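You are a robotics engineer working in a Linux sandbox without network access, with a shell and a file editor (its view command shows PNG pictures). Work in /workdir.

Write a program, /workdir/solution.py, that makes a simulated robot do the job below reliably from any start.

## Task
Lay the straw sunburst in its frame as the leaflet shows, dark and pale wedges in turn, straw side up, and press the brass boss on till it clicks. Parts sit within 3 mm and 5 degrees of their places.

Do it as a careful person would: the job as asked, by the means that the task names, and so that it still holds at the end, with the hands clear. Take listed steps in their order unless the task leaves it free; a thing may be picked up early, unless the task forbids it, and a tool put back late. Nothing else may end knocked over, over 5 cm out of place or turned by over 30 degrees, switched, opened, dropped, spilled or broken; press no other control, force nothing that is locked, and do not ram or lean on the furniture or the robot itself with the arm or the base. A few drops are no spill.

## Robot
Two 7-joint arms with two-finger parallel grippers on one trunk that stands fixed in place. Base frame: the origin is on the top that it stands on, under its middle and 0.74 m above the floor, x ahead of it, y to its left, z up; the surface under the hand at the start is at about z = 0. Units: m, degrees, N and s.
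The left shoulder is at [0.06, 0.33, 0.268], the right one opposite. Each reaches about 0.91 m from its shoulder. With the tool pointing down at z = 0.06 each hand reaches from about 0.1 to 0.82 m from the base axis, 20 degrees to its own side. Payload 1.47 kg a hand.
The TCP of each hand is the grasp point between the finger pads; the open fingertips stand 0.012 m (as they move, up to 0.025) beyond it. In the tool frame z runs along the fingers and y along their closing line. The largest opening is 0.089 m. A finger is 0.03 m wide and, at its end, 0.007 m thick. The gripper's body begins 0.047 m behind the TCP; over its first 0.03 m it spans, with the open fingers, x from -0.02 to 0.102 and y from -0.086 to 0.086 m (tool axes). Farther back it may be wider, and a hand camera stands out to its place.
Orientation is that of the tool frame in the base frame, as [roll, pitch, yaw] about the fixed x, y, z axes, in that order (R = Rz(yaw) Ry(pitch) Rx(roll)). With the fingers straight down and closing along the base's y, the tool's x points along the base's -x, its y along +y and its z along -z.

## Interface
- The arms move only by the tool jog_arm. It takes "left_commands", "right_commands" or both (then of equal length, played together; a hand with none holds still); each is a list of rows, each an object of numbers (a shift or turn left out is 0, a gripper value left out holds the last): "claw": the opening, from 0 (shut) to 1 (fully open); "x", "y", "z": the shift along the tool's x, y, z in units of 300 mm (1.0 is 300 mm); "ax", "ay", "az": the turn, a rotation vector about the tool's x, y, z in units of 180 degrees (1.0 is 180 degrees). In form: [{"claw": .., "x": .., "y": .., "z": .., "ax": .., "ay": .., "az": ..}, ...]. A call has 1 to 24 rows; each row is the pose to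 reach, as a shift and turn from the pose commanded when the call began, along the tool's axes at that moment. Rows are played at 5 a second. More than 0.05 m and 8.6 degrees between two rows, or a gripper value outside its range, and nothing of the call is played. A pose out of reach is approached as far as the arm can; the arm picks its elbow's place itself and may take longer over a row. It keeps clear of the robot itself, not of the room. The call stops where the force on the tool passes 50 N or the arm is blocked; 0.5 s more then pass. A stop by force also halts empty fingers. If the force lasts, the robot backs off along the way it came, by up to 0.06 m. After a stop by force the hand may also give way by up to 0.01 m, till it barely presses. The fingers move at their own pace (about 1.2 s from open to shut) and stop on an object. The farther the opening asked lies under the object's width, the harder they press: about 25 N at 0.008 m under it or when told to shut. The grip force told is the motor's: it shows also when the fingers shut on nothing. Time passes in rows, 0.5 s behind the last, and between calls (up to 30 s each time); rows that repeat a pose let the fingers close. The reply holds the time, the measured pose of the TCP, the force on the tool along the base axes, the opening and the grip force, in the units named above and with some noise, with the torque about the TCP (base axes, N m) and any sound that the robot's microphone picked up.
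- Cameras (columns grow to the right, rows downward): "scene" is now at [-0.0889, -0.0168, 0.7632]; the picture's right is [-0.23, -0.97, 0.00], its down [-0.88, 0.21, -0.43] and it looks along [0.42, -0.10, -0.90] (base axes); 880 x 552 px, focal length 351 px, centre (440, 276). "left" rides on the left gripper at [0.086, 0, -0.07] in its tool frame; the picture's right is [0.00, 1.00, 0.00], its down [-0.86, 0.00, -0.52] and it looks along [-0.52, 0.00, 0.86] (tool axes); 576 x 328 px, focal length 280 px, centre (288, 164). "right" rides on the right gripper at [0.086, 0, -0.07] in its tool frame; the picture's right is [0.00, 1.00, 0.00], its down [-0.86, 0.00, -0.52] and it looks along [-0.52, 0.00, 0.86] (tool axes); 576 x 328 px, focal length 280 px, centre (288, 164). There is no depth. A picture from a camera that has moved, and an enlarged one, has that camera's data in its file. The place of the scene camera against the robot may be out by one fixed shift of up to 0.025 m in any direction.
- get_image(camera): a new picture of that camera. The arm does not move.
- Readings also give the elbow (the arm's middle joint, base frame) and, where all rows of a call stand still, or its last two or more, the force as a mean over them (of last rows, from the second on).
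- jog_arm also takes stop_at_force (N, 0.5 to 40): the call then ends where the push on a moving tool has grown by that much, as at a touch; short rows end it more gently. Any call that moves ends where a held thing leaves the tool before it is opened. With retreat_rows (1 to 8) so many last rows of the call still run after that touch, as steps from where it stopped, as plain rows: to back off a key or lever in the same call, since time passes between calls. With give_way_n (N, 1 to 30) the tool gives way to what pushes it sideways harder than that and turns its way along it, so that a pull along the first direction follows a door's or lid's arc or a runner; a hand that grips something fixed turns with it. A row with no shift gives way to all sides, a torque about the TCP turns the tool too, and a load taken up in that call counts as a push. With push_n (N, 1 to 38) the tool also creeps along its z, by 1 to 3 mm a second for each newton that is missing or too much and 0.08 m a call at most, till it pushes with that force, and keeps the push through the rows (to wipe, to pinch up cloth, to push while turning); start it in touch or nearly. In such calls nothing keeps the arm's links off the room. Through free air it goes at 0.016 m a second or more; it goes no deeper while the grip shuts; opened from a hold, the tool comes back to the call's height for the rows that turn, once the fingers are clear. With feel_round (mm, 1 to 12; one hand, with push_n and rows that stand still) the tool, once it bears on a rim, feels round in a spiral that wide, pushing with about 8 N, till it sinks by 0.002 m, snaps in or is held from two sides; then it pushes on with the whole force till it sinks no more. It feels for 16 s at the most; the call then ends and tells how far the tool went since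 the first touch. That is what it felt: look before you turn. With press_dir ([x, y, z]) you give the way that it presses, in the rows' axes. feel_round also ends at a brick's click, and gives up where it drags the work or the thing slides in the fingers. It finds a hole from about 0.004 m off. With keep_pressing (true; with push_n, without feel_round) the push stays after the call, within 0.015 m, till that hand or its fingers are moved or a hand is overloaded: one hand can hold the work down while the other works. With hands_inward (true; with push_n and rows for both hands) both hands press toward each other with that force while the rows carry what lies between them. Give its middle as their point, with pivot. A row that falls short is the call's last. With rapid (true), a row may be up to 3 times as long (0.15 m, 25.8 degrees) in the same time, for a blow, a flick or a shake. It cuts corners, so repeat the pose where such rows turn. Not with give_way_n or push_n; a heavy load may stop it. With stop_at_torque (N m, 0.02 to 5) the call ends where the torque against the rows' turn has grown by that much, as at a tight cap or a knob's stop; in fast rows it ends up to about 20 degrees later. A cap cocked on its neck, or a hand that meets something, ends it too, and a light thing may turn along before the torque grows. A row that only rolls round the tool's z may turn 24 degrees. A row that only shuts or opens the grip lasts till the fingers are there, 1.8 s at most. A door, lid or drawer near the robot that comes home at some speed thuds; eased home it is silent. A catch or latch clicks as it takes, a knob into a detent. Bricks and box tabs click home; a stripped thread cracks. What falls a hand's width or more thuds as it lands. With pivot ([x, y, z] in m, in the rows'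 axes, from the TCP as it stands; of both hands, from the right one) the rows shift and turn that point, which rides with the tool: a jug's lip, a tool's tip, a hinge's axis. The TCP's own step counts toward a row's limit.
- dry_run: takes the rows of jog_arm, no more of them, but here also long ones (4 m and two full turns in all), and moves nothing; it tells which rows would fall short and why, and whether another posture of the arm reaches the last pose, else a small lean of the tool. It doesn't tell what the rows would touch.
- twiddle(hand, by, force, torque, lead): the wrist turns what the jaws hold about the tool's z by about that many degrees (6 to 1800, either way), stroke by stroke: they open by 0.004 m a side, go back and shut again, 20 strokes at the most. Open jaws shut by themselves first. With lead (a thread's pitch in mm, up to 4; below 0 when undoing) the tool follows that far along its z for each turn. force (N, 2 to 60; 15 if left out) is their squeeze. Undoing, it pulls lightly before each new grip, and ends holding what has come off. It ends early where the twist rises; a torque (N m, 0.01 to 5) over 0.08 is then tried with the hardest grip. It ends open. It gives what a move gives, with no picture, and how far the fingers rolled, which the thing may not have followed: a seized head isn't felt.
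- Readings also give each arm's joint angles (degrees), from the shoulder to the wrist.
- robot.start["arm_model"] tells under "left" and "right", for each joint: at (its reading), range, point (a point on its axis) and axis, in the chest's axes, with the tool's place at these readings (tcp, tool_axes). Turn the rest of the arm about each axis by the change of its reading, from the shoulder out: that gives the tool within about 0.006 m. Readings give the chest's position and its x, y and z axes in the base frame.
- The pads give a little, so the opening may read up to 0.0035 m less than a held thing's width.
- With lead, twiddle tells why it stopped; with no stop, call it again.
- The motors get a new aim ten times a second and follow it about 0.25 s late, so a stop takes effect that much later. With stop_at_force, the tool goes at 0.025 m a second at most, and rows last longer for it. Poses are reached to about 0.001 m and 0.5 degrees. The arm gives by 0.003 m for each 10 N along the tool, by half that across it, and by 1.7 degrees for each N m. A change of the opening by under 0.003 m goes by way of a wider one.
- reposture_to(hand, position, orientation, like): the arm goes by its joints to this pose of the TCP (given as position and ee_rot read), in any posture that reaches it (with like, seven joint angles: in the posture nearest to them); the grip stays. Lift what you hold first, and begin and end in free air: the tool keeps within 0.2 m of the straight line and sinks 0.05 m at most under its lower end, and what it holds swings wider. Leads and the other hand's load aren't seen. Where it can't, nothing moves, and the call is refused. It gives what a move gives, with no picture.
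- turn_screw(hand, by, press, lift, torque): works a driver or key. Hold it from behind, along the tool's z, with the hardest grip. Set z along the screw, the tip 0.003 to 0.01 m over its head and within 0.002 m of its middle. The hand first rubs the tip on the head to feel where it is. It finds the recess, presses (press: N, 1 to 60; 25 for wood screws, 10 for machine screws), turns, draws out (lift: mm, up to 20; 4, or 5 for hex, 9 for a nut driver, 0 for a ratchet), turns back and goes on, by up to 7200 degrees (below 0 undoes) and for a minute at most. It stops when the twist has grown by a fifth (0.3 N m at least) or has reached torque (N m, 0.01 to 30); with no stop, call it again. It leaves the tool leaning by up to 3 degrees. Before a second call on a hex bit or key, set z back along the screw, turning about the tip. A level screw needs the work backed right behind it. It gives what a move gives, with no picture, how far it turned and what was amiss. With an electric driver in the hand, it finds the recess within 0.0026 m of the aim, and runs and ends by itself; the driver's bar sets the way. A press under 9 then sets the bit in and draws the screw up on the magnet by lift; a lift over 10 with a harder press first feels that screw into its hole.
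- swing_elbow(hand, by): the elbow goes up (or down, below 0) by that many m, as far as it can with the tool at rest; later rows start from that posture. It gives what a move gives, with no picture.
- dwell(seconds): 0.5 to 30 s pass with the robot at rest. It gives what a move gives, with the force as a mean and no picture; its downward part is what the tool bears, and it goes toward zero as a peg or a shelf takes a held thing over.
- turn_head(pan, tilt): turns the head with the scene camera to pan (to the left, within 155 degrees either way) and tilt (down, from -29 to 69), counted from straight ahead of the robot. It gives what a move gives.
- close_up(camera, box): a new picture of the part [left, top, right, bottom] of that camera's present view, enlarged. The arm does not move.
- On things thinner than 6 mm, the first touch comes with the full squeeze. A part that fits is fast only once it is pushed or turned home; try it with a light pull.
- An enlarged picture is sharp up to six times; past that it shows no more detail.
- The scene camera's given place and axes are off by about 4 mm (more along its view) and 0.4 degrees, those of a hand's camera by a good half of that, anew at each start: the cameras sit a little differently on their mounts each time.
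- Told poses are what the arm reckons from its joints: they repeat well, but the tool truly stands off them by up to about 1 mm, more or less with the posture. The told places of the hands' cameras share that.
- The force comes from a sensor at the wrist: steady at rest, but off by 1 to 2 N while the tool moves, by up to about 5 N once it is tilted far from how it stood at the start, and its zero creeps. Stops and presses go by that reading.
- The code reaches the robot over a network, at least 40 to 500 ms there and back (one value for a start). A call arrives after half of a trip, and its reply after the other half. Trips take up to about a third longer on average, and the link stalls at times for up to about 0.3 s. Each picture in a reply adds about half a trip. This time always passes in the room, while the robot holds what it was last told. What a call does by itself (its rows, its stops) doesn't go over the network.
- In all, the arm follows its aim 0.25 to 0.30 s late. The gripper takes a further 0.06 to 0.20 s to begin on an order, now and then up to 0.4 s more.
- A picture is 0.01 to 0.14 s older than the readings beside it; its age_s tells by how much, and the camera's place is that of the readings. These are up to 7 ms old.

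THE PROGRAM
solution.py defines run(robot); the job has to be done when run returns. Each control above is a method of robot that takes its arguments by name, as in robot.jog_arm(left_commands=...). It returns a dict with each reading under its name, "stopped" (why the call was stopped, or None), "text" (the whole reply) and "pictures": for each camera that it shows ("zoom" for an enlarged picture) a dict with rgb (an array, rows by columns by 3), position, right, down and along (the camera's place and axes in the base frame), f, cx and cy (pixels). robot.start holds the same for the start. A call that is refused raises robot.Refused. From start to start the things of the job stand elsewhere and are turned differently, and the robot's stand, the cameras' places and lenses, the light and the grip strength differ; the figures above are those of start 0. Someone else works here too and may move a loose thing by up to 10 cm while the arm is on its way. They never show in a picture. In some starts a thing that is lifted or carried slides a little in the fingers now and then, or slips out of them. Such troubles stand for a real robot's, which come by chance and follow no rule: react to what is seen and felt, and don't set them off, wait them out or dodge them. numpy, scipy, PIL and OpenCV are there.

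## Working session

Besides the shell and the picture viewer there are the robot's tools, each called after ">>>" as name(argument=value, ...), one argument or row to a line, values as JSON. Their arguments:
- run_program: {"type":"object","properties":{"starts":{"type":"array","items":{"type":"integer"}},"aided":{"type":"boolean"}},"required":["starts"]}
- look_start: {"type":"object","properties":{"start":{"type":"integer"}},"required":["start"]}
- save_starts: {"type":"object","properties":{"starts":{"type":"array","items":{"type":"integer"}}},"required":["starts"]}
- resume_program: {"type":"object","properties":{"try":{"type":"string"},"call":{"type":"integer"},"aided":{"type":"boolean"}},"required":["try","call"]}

Start 0 reads:
clock: 0.0
left_position: [0.3449, 0.3089, 0.3331]
left_ee_rot: [179.9, 0.1, 180.0]
left_contact_force: [0.0, 0.0, 0.0]
left_wrist_torque: [0.0, 0.0, 0.0]
left_opening: 0.0887
left_grip_force: 0.1
left_joint angles: [61.8, -51.6, -34.9, 130.9, -26.9, 94.4, -144.0]
left_elbow: [-0.009, 0.5229, 0.4841]
right_position: [0.4619, -0.0265, 0.3429]
right_ee_rot: [180.0, 0.0, 180.0]
right_contact_force: [0.0, 0.0, 0.0]
right_wrist_torque: [0.0, 0.0, 0.0]
right_opening: 0.0887
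right_grip_force: 0.0
right_joint angles: [24.5, 5.2, 13.4, 92.0, -1.2, 82.9, -142.1]
right_elbow: [0.1251, -0.2869, 0.555]
chest position: [0.0001, -0.0002, 0.2681]
chest axes: [[1.0, 0.0, 0.0], [0.0, 1.0, 0.0], [0.0, 0.0, 1.0]]
head pan, tilt: [-13.3, 64.2]
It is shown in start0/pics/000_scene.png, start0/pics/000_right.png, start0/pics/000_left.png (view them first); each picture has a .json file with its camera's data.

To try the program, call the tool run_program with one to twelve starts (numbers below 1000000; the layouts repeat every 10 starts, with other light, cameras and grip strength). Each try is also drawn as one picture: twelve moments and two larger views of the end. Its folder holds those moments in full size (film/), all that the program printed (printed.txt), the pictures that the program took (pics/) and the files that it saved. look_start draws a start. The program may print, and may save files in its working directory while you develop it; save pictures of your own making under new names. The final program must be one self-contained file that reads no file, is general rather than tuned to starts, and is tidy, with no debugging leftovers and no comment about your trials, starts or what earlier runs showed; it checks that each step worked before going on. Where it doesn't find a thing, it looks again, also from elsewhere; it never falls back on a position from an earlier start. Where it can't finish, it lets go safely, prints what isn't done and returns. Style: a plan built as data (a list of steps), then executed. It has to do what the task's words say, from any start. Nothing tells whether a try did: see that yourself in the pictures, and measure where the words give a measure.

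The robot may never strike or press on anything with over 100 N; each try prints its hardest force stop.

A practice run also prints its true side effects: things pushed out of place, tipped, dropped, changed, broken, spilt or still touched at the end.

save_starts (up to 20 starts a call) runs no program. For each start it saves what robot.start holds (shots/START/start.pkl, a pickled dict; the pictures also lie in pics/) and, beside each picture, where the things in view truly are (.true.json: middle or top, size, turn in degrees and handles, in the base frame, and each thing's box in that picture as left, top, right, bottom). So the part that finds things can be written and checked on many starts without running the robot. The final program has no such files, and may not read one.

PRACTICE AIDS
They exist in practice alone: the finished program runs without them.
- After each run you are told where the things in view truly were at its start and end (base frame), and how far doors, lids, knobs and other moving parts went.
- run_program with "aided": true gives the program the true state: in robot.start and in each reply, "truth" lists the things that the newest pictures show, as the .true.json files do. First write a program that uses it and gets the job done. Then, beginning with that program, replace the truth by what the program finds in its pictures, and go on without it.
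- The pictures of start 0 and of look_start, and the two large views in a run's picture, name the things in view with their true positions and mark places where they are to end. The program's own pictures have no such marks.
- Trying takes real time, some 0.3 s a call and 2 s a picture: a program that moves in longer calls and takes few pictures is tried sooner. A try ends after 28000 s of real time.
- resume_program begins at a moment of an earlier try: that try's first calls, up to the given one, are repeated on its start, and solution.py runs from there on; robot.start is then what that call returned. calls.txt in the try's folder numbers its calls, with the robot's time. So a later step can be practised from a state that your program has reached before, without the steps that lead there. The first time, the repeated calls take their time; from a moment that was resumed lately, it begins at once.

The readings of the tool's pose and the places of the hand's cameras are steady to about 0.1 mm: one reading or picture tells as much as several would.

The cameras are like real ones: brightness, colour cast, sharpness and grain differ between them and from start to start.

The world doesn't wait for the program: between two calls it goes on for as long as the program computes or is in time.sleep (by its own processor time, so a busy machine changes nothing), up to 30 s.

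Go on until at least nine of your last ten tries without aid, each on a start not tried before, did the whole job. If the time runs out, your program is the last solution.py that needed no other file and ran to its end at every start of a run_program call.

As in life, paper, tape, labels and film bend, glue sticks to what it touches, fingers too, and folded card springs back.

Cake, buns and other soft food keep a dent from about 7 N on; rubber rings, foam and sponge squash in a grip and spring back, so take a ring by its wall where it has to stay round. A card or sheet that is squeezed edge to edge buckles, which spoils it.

```bash
cd /workdir; ls -laR . | head -50; cat start0/pics/*.json
```

```text
.:
total 16
drwxr-xr-x  4 agent agent 4096 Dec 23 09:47 .
drwxr-xr-x 22 root  root  4096 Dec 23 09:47 ..
drwxr-xr-x  2 agent agent 4096 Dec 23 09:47 pics
drwxr-xr-x  3 agent agent 4096 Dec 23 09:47 start0

./pics:
total 8
drwxr-xr-x 2 agent agent 4096 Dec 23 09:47 .
drwxr-xr-x 4 agent agent 4096 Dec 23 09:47 ..

./start0:
total 12
drwxr-xr-x 3 agent agent 4096 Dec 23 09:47 .
drwxr-xr-x 4 agent agent 4096 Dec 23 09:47 ..
drwxr-xr-x 2 agent agent 4096 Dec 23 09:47 pics

./start0/pics:
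total 1268
drwxr-xr-x 2 agent agent   4096 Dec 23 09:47 .
drwxr-xr-x 3 agent agent   4096 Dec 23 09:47 ..
-rw-r--r-- 1 agent agent    191 Jan  1  1970 000_left.json
-rw-r--r-- 1 agent agent 274232 Jan  1  1970 000_left.png
-rw-r--r-- 1 agent agent    194 Jan  1  1970 000_right.json
-rw-r--r-- 1 agent agent 276151 Jan  1  1970 000_right.png
-rw-r--r-- 1 agent agent    195 Jan  1  1970 000_scene.json
-rw-r--r-- 1 agent agent 723935 Jan  1  1970 000_scene.png
{"position": [0.2593, 0.3091, 0.4028], "right": [-0.0004, 1.0, 0.001], "down": [0.854, -0.0002, 0.5204], "along": [0.5204, 0.001, -0.854], "f": 279.7, "cx": 288.0, "cy": 164.0, "age_s": 0.04}{"position": [0.3767, -0.0267, 0.413], "right": [-0.0008, 1.0, -0.001], "down": [0.855, 0.0012, 0.5186], "along": [0.5186, -0.0004, -0.855], "f": 279.7, "cx": 288.0, "cy": 164.0, "age_s": 0.043}{"position": [-0.0889, -0.0168, 0.7632], "right": [-0.23, -0.9732, 0.0], "down": [-0.8764, 0.2072, -0.4348], "along": [0.4232, -0.1, -0.9005], "f": 351.1, "cx": 440.0, "cy": 276.0, "age_s": 0.03}
```

View /workdir/start0/pics/000_scene.png

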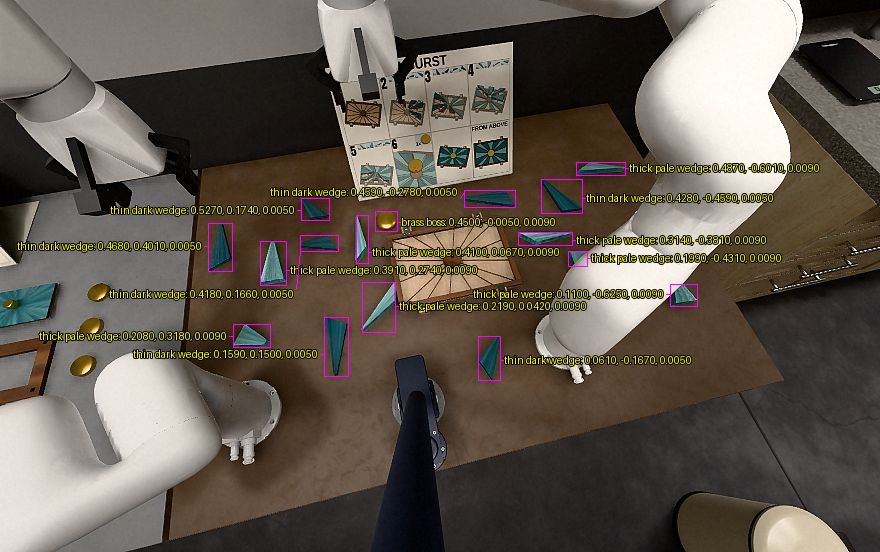

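View /workdir/start0/pics/000_right.png

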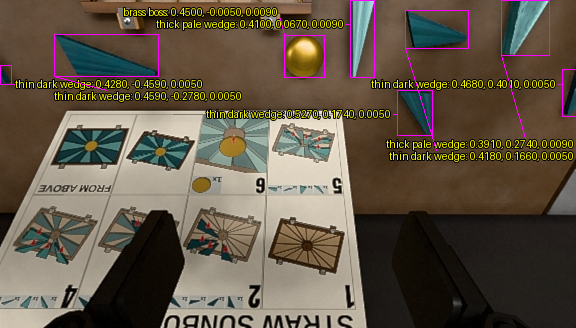

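View /workdir/start0/pics/000_left.png

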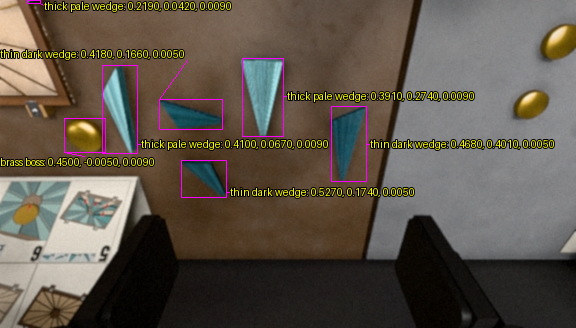

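>>> save_starts(
  starts=[0,1,2,3,4,5,6,7,8,9],
)

```text
shots/0: start.pkl, pics/000_scene.true.json, pics/000_right.true.json, pics/000_left.true.json
shots/1: start.pkl, pics/000_scene.true.json, pics/000_right.true.json, pics/000_left.true.json
shots/2: start.pkl, pics/000_scene.true.json, pics/000_right.true.json, pics/000_left.true.json
shots/3: start.pkl, pics/000_scene.true.json, pics/000_right.true.json, pics/000_left.true.json
shots/4: start.pkl, pics/000_scene.true.json, pics/000_right.true.json, pics/000_left.true.json
shots/5: start.pkl, pics/000_scene.true.json, pics/000_right.true.json, pics/000_left.true.json
shots/6: start.pkl, pics/000_scene.true.json, pics/000_right.true.json, pics/000_left.true.json
shots/7: start.pkl, pics/000_scene.true.json, pics/000_right.true.json, pics/000_left.true.json
shots/8: start.pkl, pics/000_scene.true.json, pics/000_right.true.json, pics/000_left.true.json
shots/9: start.pkl, pics/000_scene.true.json, pics/000_right.true.json, pics/000_left.true.json
```

>>> look_start(
  start=1,
)

```text
clock: 0.0
left_position: [0.3711, 0.3854, 0.3114]
left_ee_rot: [-180.0, -0.1, -179.9]
left_contact_force: [0.0, 0.0, 0.0]
left_wrist_torque: [0.0, 0.0, 0.0]
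left_opening: 0.0889
left_grip_force: 0.1
left_joint angles: [-43.5, -36.1, 24.7, 131.9, 14.4, 81.9, 154.9]
left_elbow: [-0.0221, 0.2219, 0.5329]
right_position: [0.4626, -0.0131, 0.2936]
right_ee_rot: [-180.0, 0.0, 180.0]
right_contact_force: [0.0, 0.0, 0.0]
right_wrist_torque: [0.0, 0.0, 0.0]
right_opening: 0.0889
right_grip_force: 0.1
right_joint angles: [28.9, 6.7, 10.0, 98.2, -1.2, 75.3, -140.9]
right_elbow: [0.13, -0.2809, 0.5529]
chest position: [0.0001, 0.0001, 0.2681]
chest axes: [[1.0, 0.0, 0.0], [0.0, 1.0, 0.0], [0.0, 0.0, 1.0]]
head pan, tilt: [-4.9, 64.0]
pictures: runs/002_start1/pics/000_scene.png, runs/002_start1/pics/000_right.png, runs/002_start1/pics/000_left.png
```

```bash
cd /workdir; ls -R shots/0 runs; cat shots/0/pics/000_scene.true.json; echo; nproc; free -g; python3 -V; python3 -c "
import pickle
d=pickle.load(open('shots/0/start.pkl','rb'))
for k,v in d.items():
    if k=='pictures':
        print(k,{c:{a:(b.shape if hasattr(b,'shape') else b) for a,b in p.items()} for c,p in v.items()})
    else: print(k,repr(v))
"; pip list 2>/dev/null
```

```text
runs:
002_start1

runs/002_start1:
pics

runs/002_start1/pics:
000_left.json
000_left.png
000_right.json
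000_right.png
000_scene.json
000_scene.png

shots/0:
pics
start.pkl

shots/0/pics:
000_left.json
000_left.png
000_left.true.json
000_right.json
000_right.png
000_right.true.json
000_scene.json
000_scene.png
000_scene.true.json
{"time_s": 0.0, "things": [{"name": "thin dark wedge", "centre": [0.468, 0.401, 0.005], "size": [0.129, 0.049, 0.01], "yaw": -178.0, "tilt": 0, "foot_top_z": [0.0, 0.01], "box": [208, 223, 232, 271]}, {"name": "thick pale wedge", "centre": [0.199, -0.431, 0.009], "size": [0.107, 0.053, 0.018], "yaw": -15.0, "tilt": 0, "foot_top_z": [0.0, 0.018], "box": [568, 251, 587, 266]}, {"name": "thin dark wedge", "centre": [0.428, -0.459, 0.005], "size": [0.129, 0.049, 0.01], "yaw": -161.0, "tilt": 0, "foot_top_z": [0.0, 0.01], "box": [541, 179, 582, 213]}, {"name": "thick pale wedge", "centre": [0.41, 0.067, 0.009], "size": [0.128, 0.03, 0.018], "yaw": 180.0, "tilt": 0, "foot_top_z": [0.0, 0.018], "box": [356, 215, 368, 263]}, {"name": "thick pale wedge", "centre": [0.208, 0.318, 0.009], "size": [0.062, 0.049, 0.018], "yaw": 62.0, "tilt": 0, "foot_top_z": [0.0, 0.018], "box": [233, 324, 270, 347]}, {"name": "thin dark wedge", "centre": [0.527, 0.174, 0.005], "size": [0.088, 0.042, 0.01], "yaw": -153.0, "tilt": 0, "foot_top_z": [0.0, 0.01], "box": [301, 198, 329, 220]}, {"name": "thick pale wedge", "centre": [0.487, -0.601, 0.009], "size": [0.128, 0.03, 0.018], "yaw": 75.0, "tilt": 0, "foot_top_z": [0.0, 0.018], "box": [576, 162, 625, 175]}, {"name": "thin dark wedge", "centre": [0.459, -0.278, 0.005], "size": [0.129, 0.049, 0.01], "yaw": -101.0, "tilt": 0, "foot_top_z": [0.0, 0.01], "box": [464, 190, 515, 207]}, {"name": "thick pale wedge", "centre": [0.391, 0.274, 0.009], "size": [0.107, 0.053, 0.018], "yaw": 178.0, "tilt": 0, "foot_top_z": [0.0, 0.018], "box":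 [260, 241, 286, 285]}, {"name": "thin dark wedge", "centre": [0.159, 0.15, 0.005], "size": [0.129, 0.049, 0.01], "yaw": -6.0, "tilt": 0, "foot_top_z": [0.0, 0.01], "box": [324, 317, 348, 376]}, {"name": "thick pale wedge", "centre": [0.314, -0.381, 0.009], "size": [0.128, 0.03, 0.018], "yaw": 86.0, "tilt": 0, "foot_top_z": [0.0, 0.018], "box": [518, 232, 572, 245]}, {"name": "thin dark wedge", "centre": [0.418, 0.166, 0.005], "size": [0.088, 0.042, 0.01], "yaw": -96.0, "tilt": 0, "foot_top_z": [0.0, 0.01], "box": [300, 235, 338, 251]}, {"name": "thick pale wedge", "centre": [0.11, -0.625, 0.009], "size": [0.062, 0.049, 0.018], "yaw": 175.0, "tilt": 0, "foot_top_z": [0.0, 0.018], "box": [670, 284, 697, 306]}, {"name": "thin dark wedge", "centre": [0.061, -0.167, 0.005], "size": [0.088, 0.042, 0.01], "yaw": 140.0, "tilt": 0, "foot_top_z": [0.0, 0.01], "box": [478, 336, 500, 380]}, {"name": "thick pale wedge", "centre": [0.219, 0.042, 0.009], "size": [0.128, 0.03, 0.018], "yaw": -50.0, "tilt": 0, "foot_top_z": [0.0, 0.018], "box": [362, 282, 395, 332]}, {"name": "brass boss", "centre": [0.45, -0.005, 0.009], "size": [0.054, 0.054, 0.017], "yaw": -142.0, "tilt": 0, "foot_top_z": [0.0, 0.017], "box": [375, 211, 397, 231]}]}
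2
               total        used        free      shared  buff/cache   available
Mem:               3           0           3           0           0           3
Swap:              0           0           0
Python 3.13.15
stopped None
text 'clock: 0.0\nleft_position: [0.3449, 0.3089, 0.3331]\nleft_ee_rot: [179.9, 0.1, 180.0]\nleft_contact_force: [0.0, 0.0, 0.0]\nleft_wrist_torque: [0.0, 0.0, 0.0]\nleft_opening: 0.0887\nleft_grip_force: 0.1\nleft_joint angles: [61.8, -51.6, -34.9, 130.9, -26.9, 94.4, -144.0]\nleft_elbow: [-0.009, 0.5229, 0.4841]\nright_position: [0.4619, -0.0265, 0.3429]\nright_ee_rot: [180.0, 0.0, 180.0]\nright_contact_force: [0.0, 0.0, 0.0]\nright_wrist_torque: [0.0, 0.0, 0.0]\nright_opening: 0.0887\nright_grip_force: 0.0\nright_joint angles: [24.5, 5.2, 13.4, 92.0, -1.2, 82.9, -142.1]\nright_elbow: [0.1251, -0.2869, 0.555]\nchest position: [0.0001, -0.0002, 0.2681]\nchest axes: [[1.0, 0.0, 0.0], [0.0, 1.0, 0.0], [0.0, 0.0, 1.0]]\nhead pan, tilt: [-13.3, 64.2]'
clock 0.0
left_position [0.3449, 0.3089, 0.3331]
left_ee_rot [179.9, 0.1, 180.0]
left_contact_force [0.0, 0.0, 0.0]
left_wrist_torque [0.0, 0.0, 0.0]
left_opening 0.0887
left_grip_force 0.1
left_joint angles [61.8, -51.6, -34.9, 130.9, -26.9, 94.4, -144.0]
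left_elbow [-0.009, 0.5229, 0.4841]
right_position [0.4619, -0.0265, 0.3429]
right_ee_rot [180.0, 0.0, 180.0]
right_contact_force [0.0, 0.0, 0.0]
right_wrist_torque [0.0, 0.0, 0.0]
right_opening 0.0887
right_grip_force 0.0
right_joint angles [24.5, 5.2, 13.4, 92.0, -1.2, 82.9, -142.1]
right_elbow [0.1251, -0.2869, 0.555]
chest position [0.0001, -0.0002, 0.2681]
chest axes [[1.0, 0.0, 0.0], [0.0, 1.0, 0.0], [0.0, 0.0, 1.0]]
head pan, tilt [-13.3, 64.2]
pictures {'scene': {'position': (3,), 'right': (3,), 'down': (3,), 'along': (3,), 'f': 351.1, 'cx': 440.0, 'cy': 276.0, 'age_s': 0.03, 'rgb': (552, 880, 3)}, 'right': {'position': (3,), 'right': (3,), 'down': (3,), 'along': (3,), 'f': 279.7, 'cx': 288.0, 'cy': 164.0, 'age_s': 0.043, 'rgb': (328, 576, 3)}, 'left': {'position': (3,), 'right': (3,), 'down': (3,), 'along': (3,), 'f': 279.7, 'cx': 288.0, 'cy': 164.0, 'age_s': 0.04, 'rgb': (328, 576, 3)}}
arm_model {'left': {'at': [61.77, -51.56, -34.91, 130.92, -26.88, 94.43, -143.97], 'range': [[-175.0, 175.0], [-116.0, 118.0], [-175.0, 175.0], [-3.0, 181.0], [-175.0, 175.0], [-95.0, 178.0], [-175.0, 175.0]], 'point': [[0.06, 0.33, 0.0], [0.06, 0.33, 0.0], [-0.0486, 0.5322, 0.1822], [-0.0094, 0.5228, 0.2159], [0.2827, 0.3532, 0.3117], [0.2827, 0.3532, 0.3117], [0.3444, 0.3086, 0.2148]], 'axis': [[0.0, 0.0, -1.0], [0.8811, 0.473, 0.0], [0.3705, -0.6901, -0.6216], [0.5542, 0.7013, -0.4483], [-0.8059, 0.5868, -0.0783], [0.5885, 0.8085, 0.0027], [-0.0024, -0.0016, 1.0]], 'slides': [False, False, False, False, False, False, False], 'tcp': [0.3448, 0.3089, 0.065], 'tool_axes': [[-1.0, 0.0003, -0.0024], [0.0003, 1.0, 0.0016], [0.0024, 0.0016, -1.0]]}, 'right': {'at': [24.49, 5.2, 13.36, 92.02, -1.22, 82.93, -142.06], 'range': [[-175.0, 175.0], [-116.0, 118.0], [-175.0, 175.0], [-3.0,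 181.0], [-175.0, 175.0], [-95.0, 178.0], [-175.0, 175.0]], 'point': [[0.06, -0.33, 0.0], [0.06, -0.33, 0.0], [0.0842, -0.319, 0.2918], [0.1254, -0.2869, 0.2872], [0.402, -0.0733, 0.3219], [0.402, -0.0733, 0.3219], [0.462, -0.0266, 0.2249]], 'axis': [[0.0, 0.0, 1.0], [-0.4146, 0.91, 0.0], [0.0825, 0.0376, 0.9959], [-0.6127, 0.79, 0.021], [0.7826, 0.6102, -0.1232], [-0.6149, 0.7886, -0.0002], [0.0, -0.0002, -1.0]], 'slides': [False, False, False, False, False, False, False], 'tcp': [0.462, -0.0266, 0.0751], 'tool_axes': [[-1.0, -0.0001, 0.0], [-0.0001, 1.0, -0.0002], [0.0, -0.0002, -1.0]]}}
```

View /workdir/runs/002_start1/pics/000_scene.png

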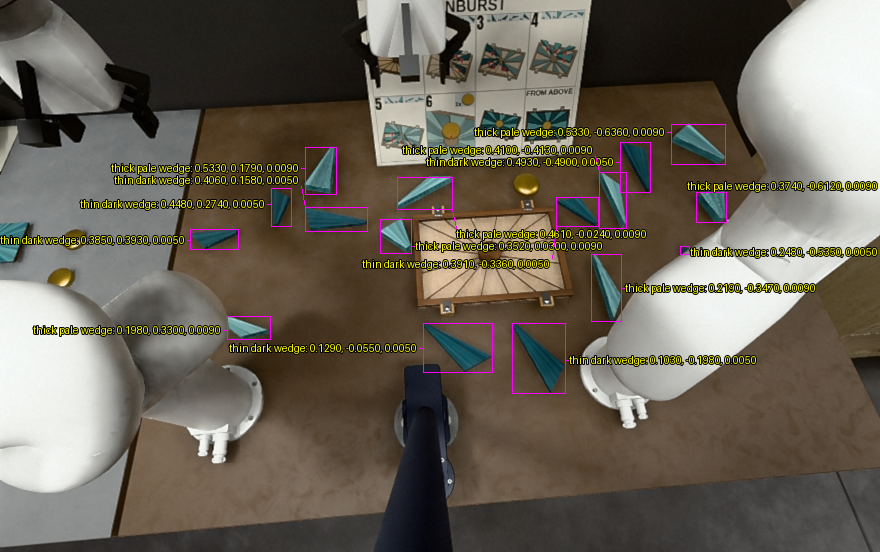

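```bash
cd /workdir; mkdir -p tmp; python3 -c "
import json,cv2,numpy as np
for s in range(10):
    th={}
    for c in ['scene','left','right']:
        for t in json.load(open(f'shots/{s}/pics/000_{c}.true.json'))['things']:
            th[(t['name'],tuple(t['centre']))]=t
    print('start',s,len(th))
    for k,t in sorted(th.items(),key=lambda kv:(kv[0][0],kv[1]['size'])):
        print('  ',t['name'],t['centre'],t['size'],t['yaw'],t['tilt'],{a:b for a,b in t.items() if a not in ('name','centre','size','yaw','tilt','box','foot_top_z')} or '')
ims=[cv2.imread(f'shots/{s}/pics/000_scene.png') for s in range(10)]
cv2.imwrite('tmp/a.png',np.vstack([np.hstack(ims[2:4]),np.hstack(ims[4:6])]))
cv2.imwrite('tmp/b.png',np.vstack([np.hstack(ims[6:8]),np.hstack(ims[8:10])]))
"
```

```text
start 0 16
   brass boss [0.45, -0.005, 0.009] [0.054, 0.054, 0.017] -142.0 0 
   thick pale wedge [0.208, 0.318, 0.009] [0.062, 0.049, 0.018] 62.0 0 
   thick pale wedge [0.11, -0.625, 0.009] [0.062, 0.049, 0.018] 175.0 0 
   thick pale wedge [0.199, -0.431, 0.009] [0.107, 0.053, 0.018] -15.0 0 
   thick pale wedge [0.391, 0.274, 0.009] [0.107, 0.053, 0.018] 178.0 0 
   thick pale wedge [0.41, 0.067, 0.009] [0.128, 0.03, 0.018] 180.0 0 
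   thick pale wedge [0.487, -0.601, 0.009] [0.128, 0.03, 0.018] 75.0 0 
   thick pale wedge [0.314, -0.381, 0.009] [0.128, 0.03, 0.018] 86.0 0 
   thick pale wedge [0.219, 0.042, 0.009] [0.128, 0.03, 0.018] -50.0 0 
   thin dark wedge [0.527, 0.174, 0.005] [0.088, 0.042, 0.01] -153.0 0 
   thin dark wedge [0.418, 0.166, 0.005] [0.088, 0.042, 0.01] -96.0 0 
   thin dark wedge [0.061, -0.167, 0.005] [0.088, 0.042, 0.01] 140.0 0 
   thin dark wedge [0.468, 0.401, 0.005] [0.129, 0.049, 0.01] -178.0 0 
   thin dark wedge [0.428, -0.459, 0.005] [0.129, 0.049, 0.01] -161.0 0 
   thin dark wedge [0.459, -0.278, 0.005] [0.129, 0.049, 0.01] -101.0 0 
   thin dark wedge [0.159, 0.15, 0.005] [0.129, 0.049, 0.01] -6.0 0 
start 1 16
   thick pale wedge [0.352, 0.03, 0.009] [0.062, 0.049, 0.018] 31.0 0 
   thick pale wedge [0.374, -0.612, 0.009] [0.062, 0.049, 0.018] 0.0 0 
   thick pale wedge [0.533, -0.636, 0.009] [0.107, 0.053, 0.018] 38.0 0 
   thick pale wedge [0.533, 0.179, 0.009] [0.107, 0.053, 0.018] 164.0 0 
   thick pale wedge [0.461, -0.024, 0.009] [0.128, 0.03, 0.018] -55.0 0 
   thick pale wedge [0.41, -0.413, 0.009] [0.128, 0.03, 0.018] 0.0 0 
   thick pale wedge [0.219, -0.347, 0.009] [0.128, 0.03, 0.018] -170.0 0 
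   thick pale wedge [0.198, 0.33, 0.009] [0.128, 0.03, 0.018] -120.0 0 
   thin dark wedge [0.248, -0.535, 0.005] [0.088, 0.042, 0.01] -153.0 0 
   thin dark wedge [0.448, 0.274, 0.005] [0.088, 0.042, 0.01] -5.0 0 
   thin dark wedge [0.385, 0.393, 0.005] [0.088, 0.042, 0.01] 104.0 0 
   thin dark wedge [0.391, -0.336, 0.005] [0.088, 0.042, 0.01] 34.0 0 
   thin dark wedge [0.406, 0.158, 0.005] [0.129, 0.049, 0.01] 82.0 0 
   thin dark wedge [0.493, -0.49, 0.005] [0.129, 0.049, 0.01] -1.0 0 
   thin dark wedge [0.103, -0.198, 0.005] [0.129, 0.049, 0.01] -149.0 0 
   thin dark wedge [0.129, -0.055, 0.005] [0.129, 0.049, 0.01] -133.0 0 
start 2 16
   thick pale wedge [0.196, -0.21, 0.009] [0.062, 0.049, 0.018] -70.0 0 
   thick pale wedge [0.467, -0.707, 0.009] [0.062, 0.049, 0.018] 70.0 0 
   thick pale wedge [0.331, -0.641, 0.009] [0.107, 0.053, 0.018] 62.0 0 
   thick pale wedge [0.586, 0.131, 0.009] [0.107, 0.053, 0.018] 174.0 0 
   thick pale wedge [0.484, 0.014, 0.009] [0.128, 0.03, 0.018] -39.0 0 
   thick pale wedge [0.352, -0.385, 0.009] [0.128, 0.03, 0.018] -26.0 0 
   thick pale wedge [0.289, -0.531, 0.009] [0.128, 0.03, 0.018] -7.0 0 
   thick pale wedge [0.37, 0.226, 0.009] [0.128, 0.03, 0.018] -75.0 0 
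   thin dark wedge [0.556, -0.577, 0.005] [0.088, 0.042, 0.01] 105.0 0 
   thin dark wedge [0.532, 0.232, 0.005] [0.088, 0.042, 0.01] -166.0 0 
   thin dark wedge [0.553, 0.336, 0.005] [0.088, 0.042, 0.01] -150.0 0 
   thin dark wedge [0.232, -0.393, 0.005] [0.088, 0.042, 0.01] 62.0 0 
   thin dark wedge [0.23, 0.275, 0.005] [0.129, 0.049, 0.01] 107.0 0 
   thin dark wedge [0.447, -0.58, 0.005] [0.129, 0.049, 0.01] 93.0 0 
   thin dark wedge [0.505, -0.379, 0.005] [0.129, 0.049, 0.01] 52.0 0 
   thin dark wedge [0.244, 0.114, 0.005] [0.129, 0.049, 0.01] -103.0 0 
start 3 16
   brass boss [0.488, -0.247, 0.009] [0.054, 0.054, 0.017] -58.0 0 
   thick pale wedge [0.087, -0.102, 0.009] [0.062, 0.049, 0.018] -72.0 0 
   thick pale wedge [0.423, -0.597, 0.009] [0.062, 0.049, 0.018] 91.0 0 
   thick pale wedge [0.242, -0.4, 0.009] [0.107, 0.053, 0.018] -58.0 0 
   thick pale wedge [0.467, 0.202, 0.009] [0.107, 0.053, 0.018] -168.0 0 
   thick pale wedge [0.508, -0.109, 0.009] [0.128, 0.03, 0.018] 79.0 0 
   thick pale wedge [0.332, -0.601, 0.009] [0.128, 0.03, 0.018] -123.0 0 
   thick pale wedge [0.336, -0.443, 0.009] [0.128, 0.03, 0.018] 82.0 0 
   thick pale wedge [0.224, 0.022, 0.009] [0.128, 0.03, 0.018] 163.0 0 
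   thin dark wedge [0.414, 0.333, 0.005] [0.088, 0.042, 0.01] -34.0 0 
   thin dark wedge [0.51, 0.092, 0.005] [0.088, 0.042, 0.01] 13.0 0 
   thin dark wedge [0.132, -0.209, 0.005] [0.088, 0.042, 0.01] -48.0 0 
   thin dark wedge [0.185, 0.167, 0.005] [0.129, 0.049, 0.01] 22.0 0 
   thin dark wedge [0.604, -0.549, 0.005] [0.129, 0.049, 0.01] 68.0 0 
   thin dark wedge [0.443, -0.427, 0.005] [0.129, 0.049, 0.01] 173.0 0 
   thin dark wedge [0.215, 0.345, 0.005] [0.129, 0.049, 0.01] -15.0 0 
start 4 16
   brass boss [0.524, -0.146, 0.009] [0.054, 0.054, 0.017] 97.0 0 
   canister lid [0.365, 0.715, 0.006] [0.043, 0.043, 0.012] 0.0 0 
   thick pale wedge [0.512, 0.185, 0.009] [0.062, 0.049, 0.018] -176.0 0 
   thick pale wedge [0.645, -0.483, 0.009] [0.062, 0.049, 0.018] 9.0 0 
   thick pale wedge [0.237, -0.398, 0.009] [0.107, 0.053, 0.018] 164.0 0 
   thick pale wedge [0.301, 0.322, 0.009] [0.107, 0.053, 0.018] 4.0 0 
   thick pale wedge [0.505, -0.008, 0.009] [0.128, 0.03, 0.018] -30.0 0 
   thick pale wedge [0.577, -0.347, 0.009] [0.128, 0.03, 0.018] 175.0 0 
   thick pale wedge [0.401, -0.525, 0.009] [0.128, 0.03, 0.018] -12.0 0 
   thick pale wedge [0.412, 0.087, 0.009] [0.128, 0.03, 0.018] 177.0 0 
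   thin dark wedge [0.572, 0.332, 0.005] [0.088, 0.042, 0.01] 148.0 0 
   thin dark wedge [0.379, 0.201, 0.005] [0.088, 0.042, 0.01] -139.0 0 
   thin dark wedge [0.209, -0.102, 0.005] [0.088, 0.042, 0.01] -119.0 0 
   thin dark wedge [0.392, -0.392, 0.005] [0.129, 0.049, 0.01] -178.0 0 
   thin dark wedge [0.406, -0.279, 0.005] [0.129, 0.049, 0.01] 6.0 0 
   thin dark wedge [0.105, 0.127, 0.005] [0.129, 0.049, 0.01] 11.0 0 
start 5 16
   brass boss [0.495, -0.112, 0.009] [0.054, 0.054, 0.017] -144.0 0 
   sunburst leaflet [0.678, -0.114, 0.133] [0.42, 0.193, 0.265] -86.0 0 
   thick pale wedge [0.193, -0.041, 0.009] [0.062, 0.049, 0.018] -109.0 0 
   thick pale wedge [0.621, -0.557, 0.009] [0.062, 0.049, 0.018] -32.0 0 
   thick pale wedge [0.139, -0.168, 0.009] [0.107, 0.053, 0.018] 114.0 0 
   thick pale wedge [0.461, 0.167, 0.009] [0.107, 0.053, 0.018] -111.0 0 
   thick pale wedge [0.468, 0.038, 0.009] [0.128, 0.03, 0.018] -148.0 0 
   thick pale wedge [0.503, -0.464, 0.009] [0.128, 0.03, 0.018] 17.0 0 
   thick pale wedge [0.247, 0.31, 0.009] [0.128, 0.03, 0.018] 47.0 0 
   thin dark wedge [0.442, -0.573, 0.005] [0.088, 0.042, 0.01] 159.0 0 
   thin dark wedge [0.572, 0.298, 0.005] [0.088, 0.042, 0.01] -154.0 0 
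   thin dark wedge [0.396, 0.33, 0.005] [0.088, 0.042, 0.01] -171.0 0 
   thin dark wedge [0.329, 0.205, 0.005] [0.129, 0.049, 0.01] 7.0 0 
   thin dark wedge [0.216, -0.658, 0.005] [0.129, 0.049, 0.01] 38.0 0 
   thin dark wedge [0.452, -0.373, 0.005] [0.129, 0.049, 0.01] 2.0 0 
   thin dark wedge [0.226, 0.058, 0.005] [0.129, 0.049, 0.01] -177.0 0 
start 6 16
   brass boss [0.493, -0.178, 0.009] [0.054, 0.054, 0.017] 137.0 0 
   canister lid [0.45, 0.615, 0.006] [0.043, 0.043, 0.012] 0.0 0 
   thick pale wedge [0.215, -0.178, 0.009] [0.062, 0.049, 0.018] -81.0 0 
   thick pale wedge [0.321, -0.613, 0.009] [0.107, 0.053, 0.018] 9.0 0 
   thick pale wedge [0.544, 0.226, 0.009] [0.107, 0.053, 0.018] -7.0 0 
   thick pale wedge [0.428, -0.01, 0.009] [0.128, 0.03, 0.018] -159.0 0 
   thick pale wedge [0.519, -0.529, 0.009] [0.128, 0.03, 0.018] -101.0 0 
   thick pale wedge [0.384, -0.469, 0.009] [0.128, 0.03, 0.018] -170.0 0 
   thick pale wedge [0.239, 0.304, 0.009] [0.128, 0.03, 0.018] 11.0 0 
   thin dark wedge [0.372, 0.26, 0.005] [0.088, 0.042, 0.01] -148.0 0 
   thin dark wedge [0.5, 0.137, 0.005] [0.088, 0.042, 0.01] -12.0 0 
   thin dark wedge [0.272, -0.375, 0.005] [0.088, 0.042, 0.01] -14.0 0 
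   thin dark wedge [0.35, 0.074, 0.005] [0.129, 0.049, 0.01] 2.0 0 
   thin dark wedge [0.557, -0.675, 0.005] [0.129, 0.049, 0.01] 176.0 0 
   thin dark wedge [0.469, -0.355, 0.005] [0.129, 0.049, 0.01] 40.0 0 
   thin dark wedge [0.16, 0.018, 0.005] [0.129, 0.049, 0.01] 68.0 0 
start 7 16
   brass boss [0.481, -0.202, 0.009] [0.054, 0.054, 0.017] -51.0 0 
   thick pale wedge [0.384, -0.012, 0.009] [0.062, 0.049, 0.018] -175.0 0 
   thick pale wedge [0.152, -0.217, 0.009] [0.107, 0.053, 0.018] 26.0 0 
   thick pale wedge [0.384, 0.269, 0.009] [0.107, 0.053, 0.018] 83.0 0 
   thick pale wedge [0.501, -0.035, 0.009] [0.128, 0.03, 0.018] 136.0 0 
   thick pale wedge [0.562, -0.517, 0.009] [0.128, 0.03, 0.018] 76.0 0 
   thick pale wedge [0.487, -0.69, 0.009] [0.128, 0.03, 0.018] 81.0 0 
   thick pale wedge [0.181, 0.242, 0.009] [0.128, 0.03, 0.018] -11.0 0 
   thin dark wedge [0.4, -0.551, 0.005] [0.088, 0.042, 0.01] 28.0 0 
   thin dark wedge [0.492, 0.279, 0.005] [0.088, 0.042, 0.01] -64.0 0 
   thin dark wedge [0.469, 0.148, 0.005] [0.088, 0.042, 0.01] -169.0 0 
   thin dark wedge [0.225, -0.438, 0.005] [0.088, 0.042, 0.01] 90.0 0 
   thin dark wedge [0.116, 0.124, 0.005] [0.129, 0.049, 0.01] 147.0 0 
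   thin dark wedge [0.327, -0.683, 0.005] [0.129, 0.049, 0.01] -79.0 0 
   thin dark wedge [0.389, -0.386, 0.005] [0.129, 0.049, 0.01] -31.0 0 
   thin dark wedge [0.32, 0.13, 0.005] [0.129, 0.049, 0.01] 148.0 0 
start 8 16
   brass boss [0.49, -0.209, 0.009] [0.054, 0.054, 0.017] 59.0 0 
   sunburst leaflet [0.679, -0.076, 0.133] [0.42, 0.193, 0.265] -90.0 0 
   thick pale wedge [0.345, 0.061, 0.009] [0.062, 0.049, 0.018] -173.0 0 
   thick pale wedge [0.53, -0.575, 0.009] [0.062, 0.049, 0.018] -139.0 0 
   thick pale wedge [0.28, -0.408, 0.009] [0.107, 0.053, 0.018] 178.0 0 
   thick pale wedge [0.489, 0.233, 0.009] [0.107, 0.053, 0.018] -85.0 0 
   thick pale wedge [0.192, -0.114, 0.009] [0.128, 0.03, 0.018] -96.0 0 
   thick pale wedge [0.545, -0.376, 0.009] [0.128, 0.03, 0.018] -66.0 0 
   thick pale wedge [0.295, -0.531, 0.009] [0.128, 0.03, 0.018] -23.0 0 
   thick pale wedge [0.243, 0.238, 0.009] [0.128, 0.03, 0.018] -33.0 0 
   thin dark wedge [0.534, 0.022, 0.005] [0.088, 0.042, 0.01] -75.0 0 
   thin dark wedge [0.445, 0.068, 0.005] [0.088, 0.042, 0.01] 121.0 0 
   thin dark wedge [0.11, -0.177, 0.005] [0.088, 0.042, 0.01] 63.0 0 
   thin dark wedge [0.446, -0.484, 0.005] [0.129, 0.049, 0.01] -177.0 0 
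   thin dark wedge [0.366, -0.312, 0.005] [0.129, 0.049, 0.01] -18.0 0 
   thin dark wedge [0.193, 0.097, 0.005] [0.129, 0.049, 0.01] -90.0 0 
start 9 16
   brass boss [0.55, 0.066, 0.009] [0.054, 0.054, 0.017] 90.0 0 
   thick pale wedge [0.238, -0.025, 0.009] [0.062, 0.049, 0.018] -106.0 0 
   thick pale wedge [0.454, -0.701, 0.009] [0.062, 0.049, 0.018] -91.0 0 
   thick pale wedge [0.299, -0.419, 0.009] [0.107, 0.053, 0.018] -101.0 0 
   thick pale wedge [0.596, 0.157, 0.009] [0.107, 0.053, 0.018] -162.0 0 
   thick pale wedge [0.356, -0.014, 0.009] [0.128, 0.03, 0.018] -14.0 0 
   thick pale wedge [0.419, -0.505, 0.009] [0.128, 0.03, 0.018] 101.0 0 
   thick pale wedge [0.308, -0.546, 0.009] [0.128, 0.03, 0.018] -20.0 0 
   thick pale wedge [0.42, 0.068, 0.009] [0.128, 0.03, 0.018] 176.0 0 
   thin dark wedge [0.486, 0.275, 0.005] [0.088, 0.042, 0.01] 37.0 0 
   thin dark wedge [0.287, 0.305, 0.005] [0.088, 0.042, 0.01] 10.0 0 
   thin dark wedge [0.197, -0.181, 0.005] [0.088, 0.042, 0.01] -40.0 0 
   thin dark wedge [0.346, 0.199, 0.005] [0.129, 0.049, 0.01] 6.0 0 
   thin dark wedge [0.559, -0.541, 0.005] [0.129, 0.049, 0.01] -107.0 0 
   thin dark wedge [0.435, -0.366, 0.005] [0.129, 0.049, 0.01] -1.0 0 
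   thin dark wedge [0.201, 0.061, 0.005] [0.129, 0.049, 0.01] -173.0 0 
```

View /workdir/tmp/a.png

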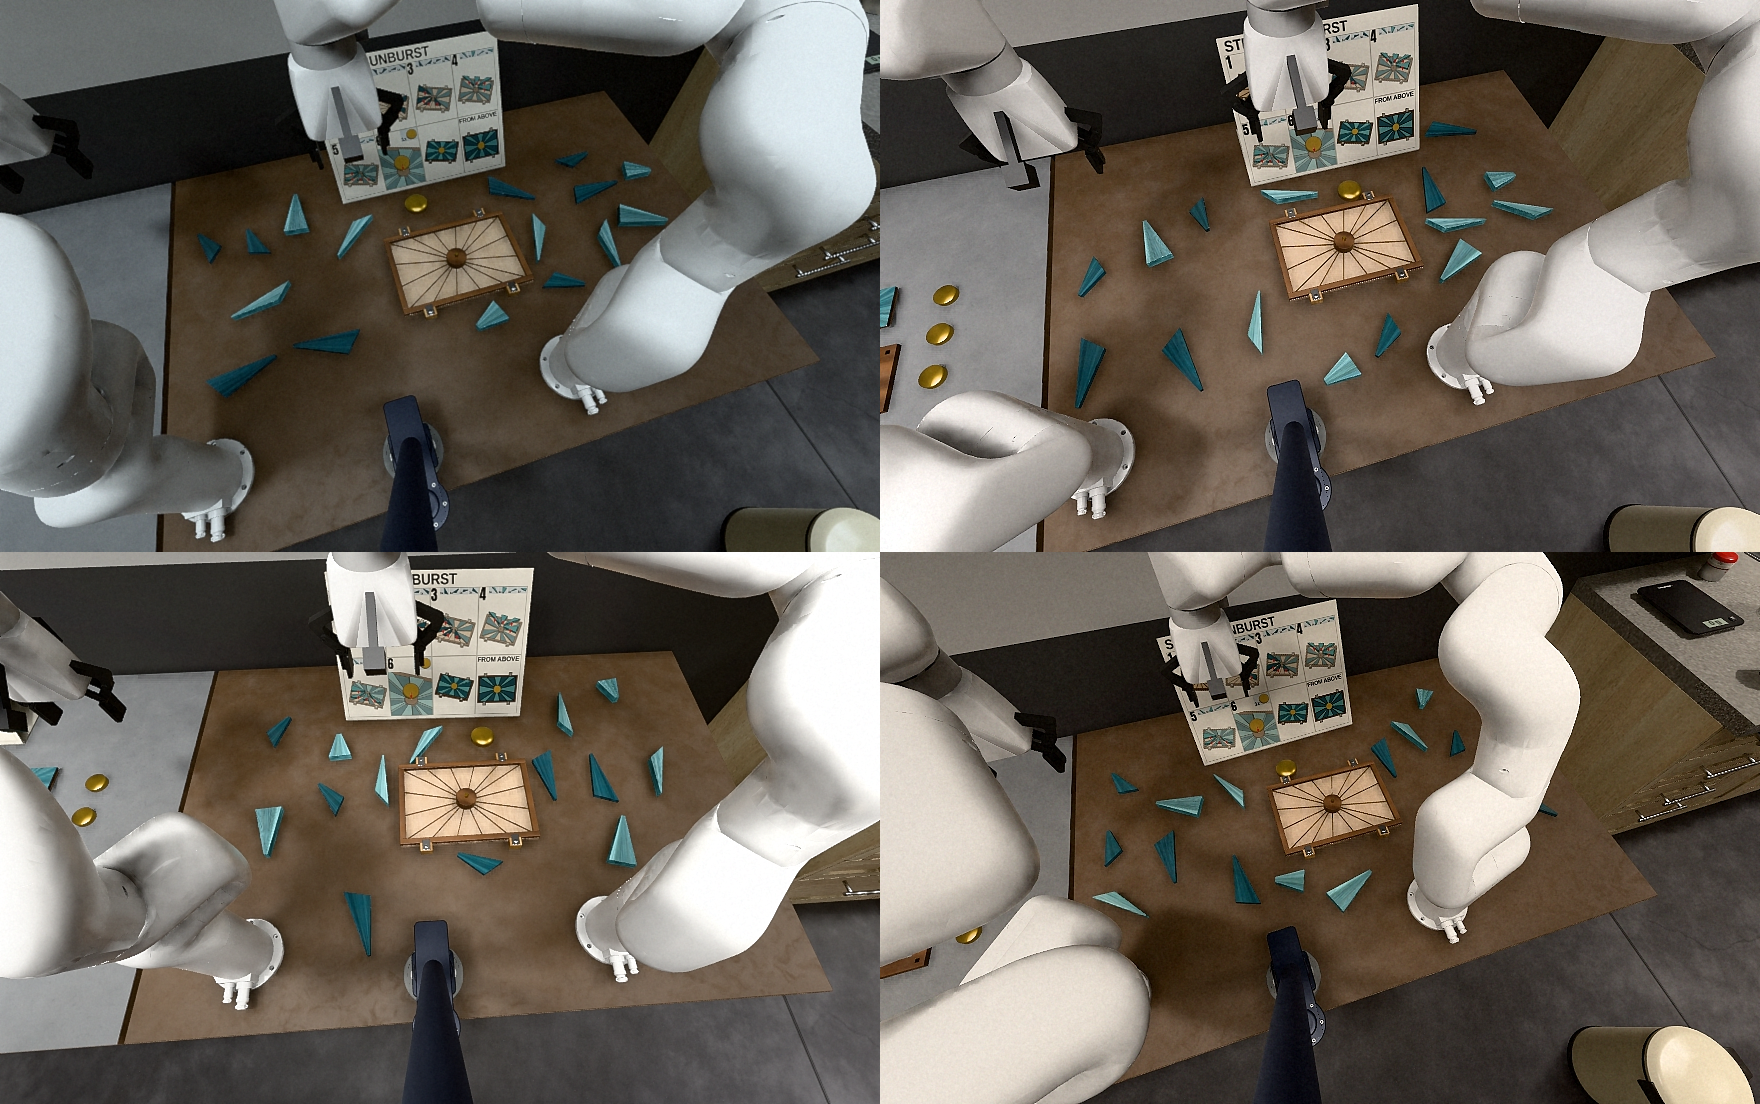

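View /workdir/tmp/b.png

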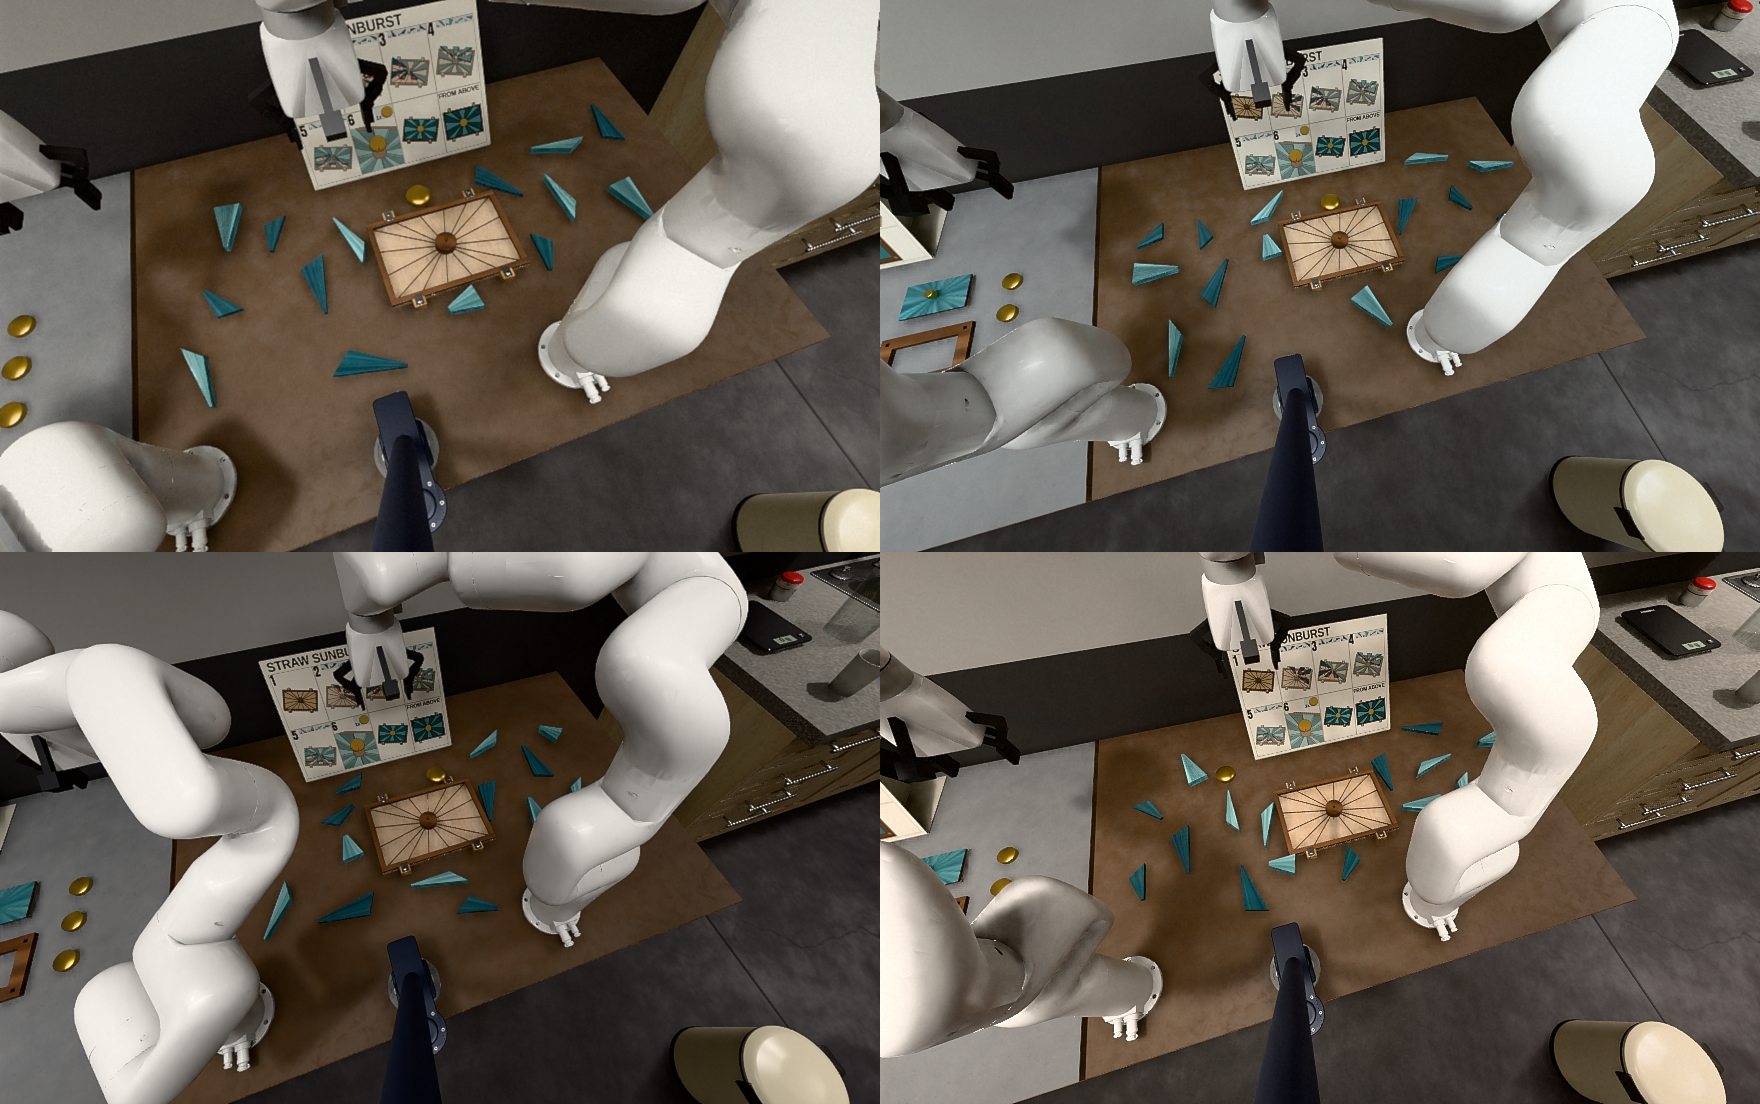

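```bash
cd /workdir; cat > lib0.py <<'EOF'
import numpy as np, cv2, pickle
from scipy.spatial.transform import Rotation as Rot

def down(yaw):
    return Rot.from_euler('xyz',[180,0,180+yaw],degrees=True).as_matrix()

class Arm:
    def __init__(s, robot, name):
        s.r=robot; s.n=name; s.last=robot.start
        s.p=np.array(robot.start[name+'_position'],float)
        s.R=Rot.from_euler('xyz',robot.start[name+'_ee_rot'],degrees=True).as_matrix()
    def rows(s,p,R,step=0.045,turn=8.0):
        dp=s.R.T@(np.array(p)-s.p); rv=Rot.from_matrix(s.R.T@R).as_rotvec(degrees=True)
        n=int(max(1,np.ceil(np.linalg.norm(dp)/step),np.ceil(np.linalg.norm(rv)/turn)))
        return dp,rv,n
    def go(s,p,R=None,claw=None,**kw):
        R=s.R if R is None else R
        while True:
            dp,rv,n=s.rows(p,R)
            m=min(n,23)
            rows=[dict(zip(('x','y','z','ax','ay','az'),map(float,list(dp*k/n/.3)+list(rv*k/n/180)))) for k in range(1,m+1)]
            rows.append(dict(rows[-1]))
            if claw is not None:
                for r in rows: r['claw']=claw
            o=s.r.jog_arm(**{s.n+'_commands':rows},**kw); s.last=o
            s.p=s.p+s.R@dp*m/n; s.R=s.R@Rot.from_rotvec(rv*m/n,degrees=True).as_matrix()
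            if o['stopped']:
                print('STOP',o['text'])
                s.p=np.array(o[s.n+'_position'],float); s.R=Rot.from_euler('xyz',o[s.n+'_ee_rot'],degrees=True).as_matrix()
                return o
            if m==n: return o
EOF
cat lib0.py > solution.py; cat >> solution.py <<'EOF'

def run(robot):
    R=Arm(robot,'right'); L=Arm(robot,'left')
    o=R.go([0.35,-0.40,0.33],down(0)); print(o['text']); print(o.keys(), o['pictures'].keys())
    o=robot.get_image(camera='scene'); print(o['text'])
    o=robot.close_up(camera='scene',box=[320,30,530,210]); print(o['text'])
    o=robot.close_up(camera='scene',box=[330,50,430,140])
    o=robot.close_up(camera='scene',box=[420,40,520,130])
    o=robot.close_up(camera='scene',box=[340,120,440,210])
    o=robot.close_up(camera='scene',box=[420,110,520,200])
    o=robot.close_up(camera='scene',box=[375,200,545,320])
    o=R.go([0.42,-0.12,0.30],down(0))
    o=robot.get_image(camera='right')
    o=robot.close_up(camera='right',box=[0,100,288,328])
    o=robot.close_up(camera='right',box=[200,100,488,328])
    o=R.go([0.27,-0.14,0.16],down(0))
    o=robot.get_image(camera='right')
    o=robot.close_up(camera='right',box=[144,20,432,220])
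    o=R.go([0.30,-0.14,0.08],down(0))
    o=robot.get_image(camera='right')
    o=robot.close_up(camera='right',box=[144,20,432,220])
    o=R.go([0.42,0.0,0.08],down(0))
    o=robot.get_image(camera='right')
    o=robot.close_up(camera='right',box=[144,20,432,220])
    print(o['text'])
    pickle.dump(o,open('o.pkl','wb'))
EOF
```

```text
(no output)
```

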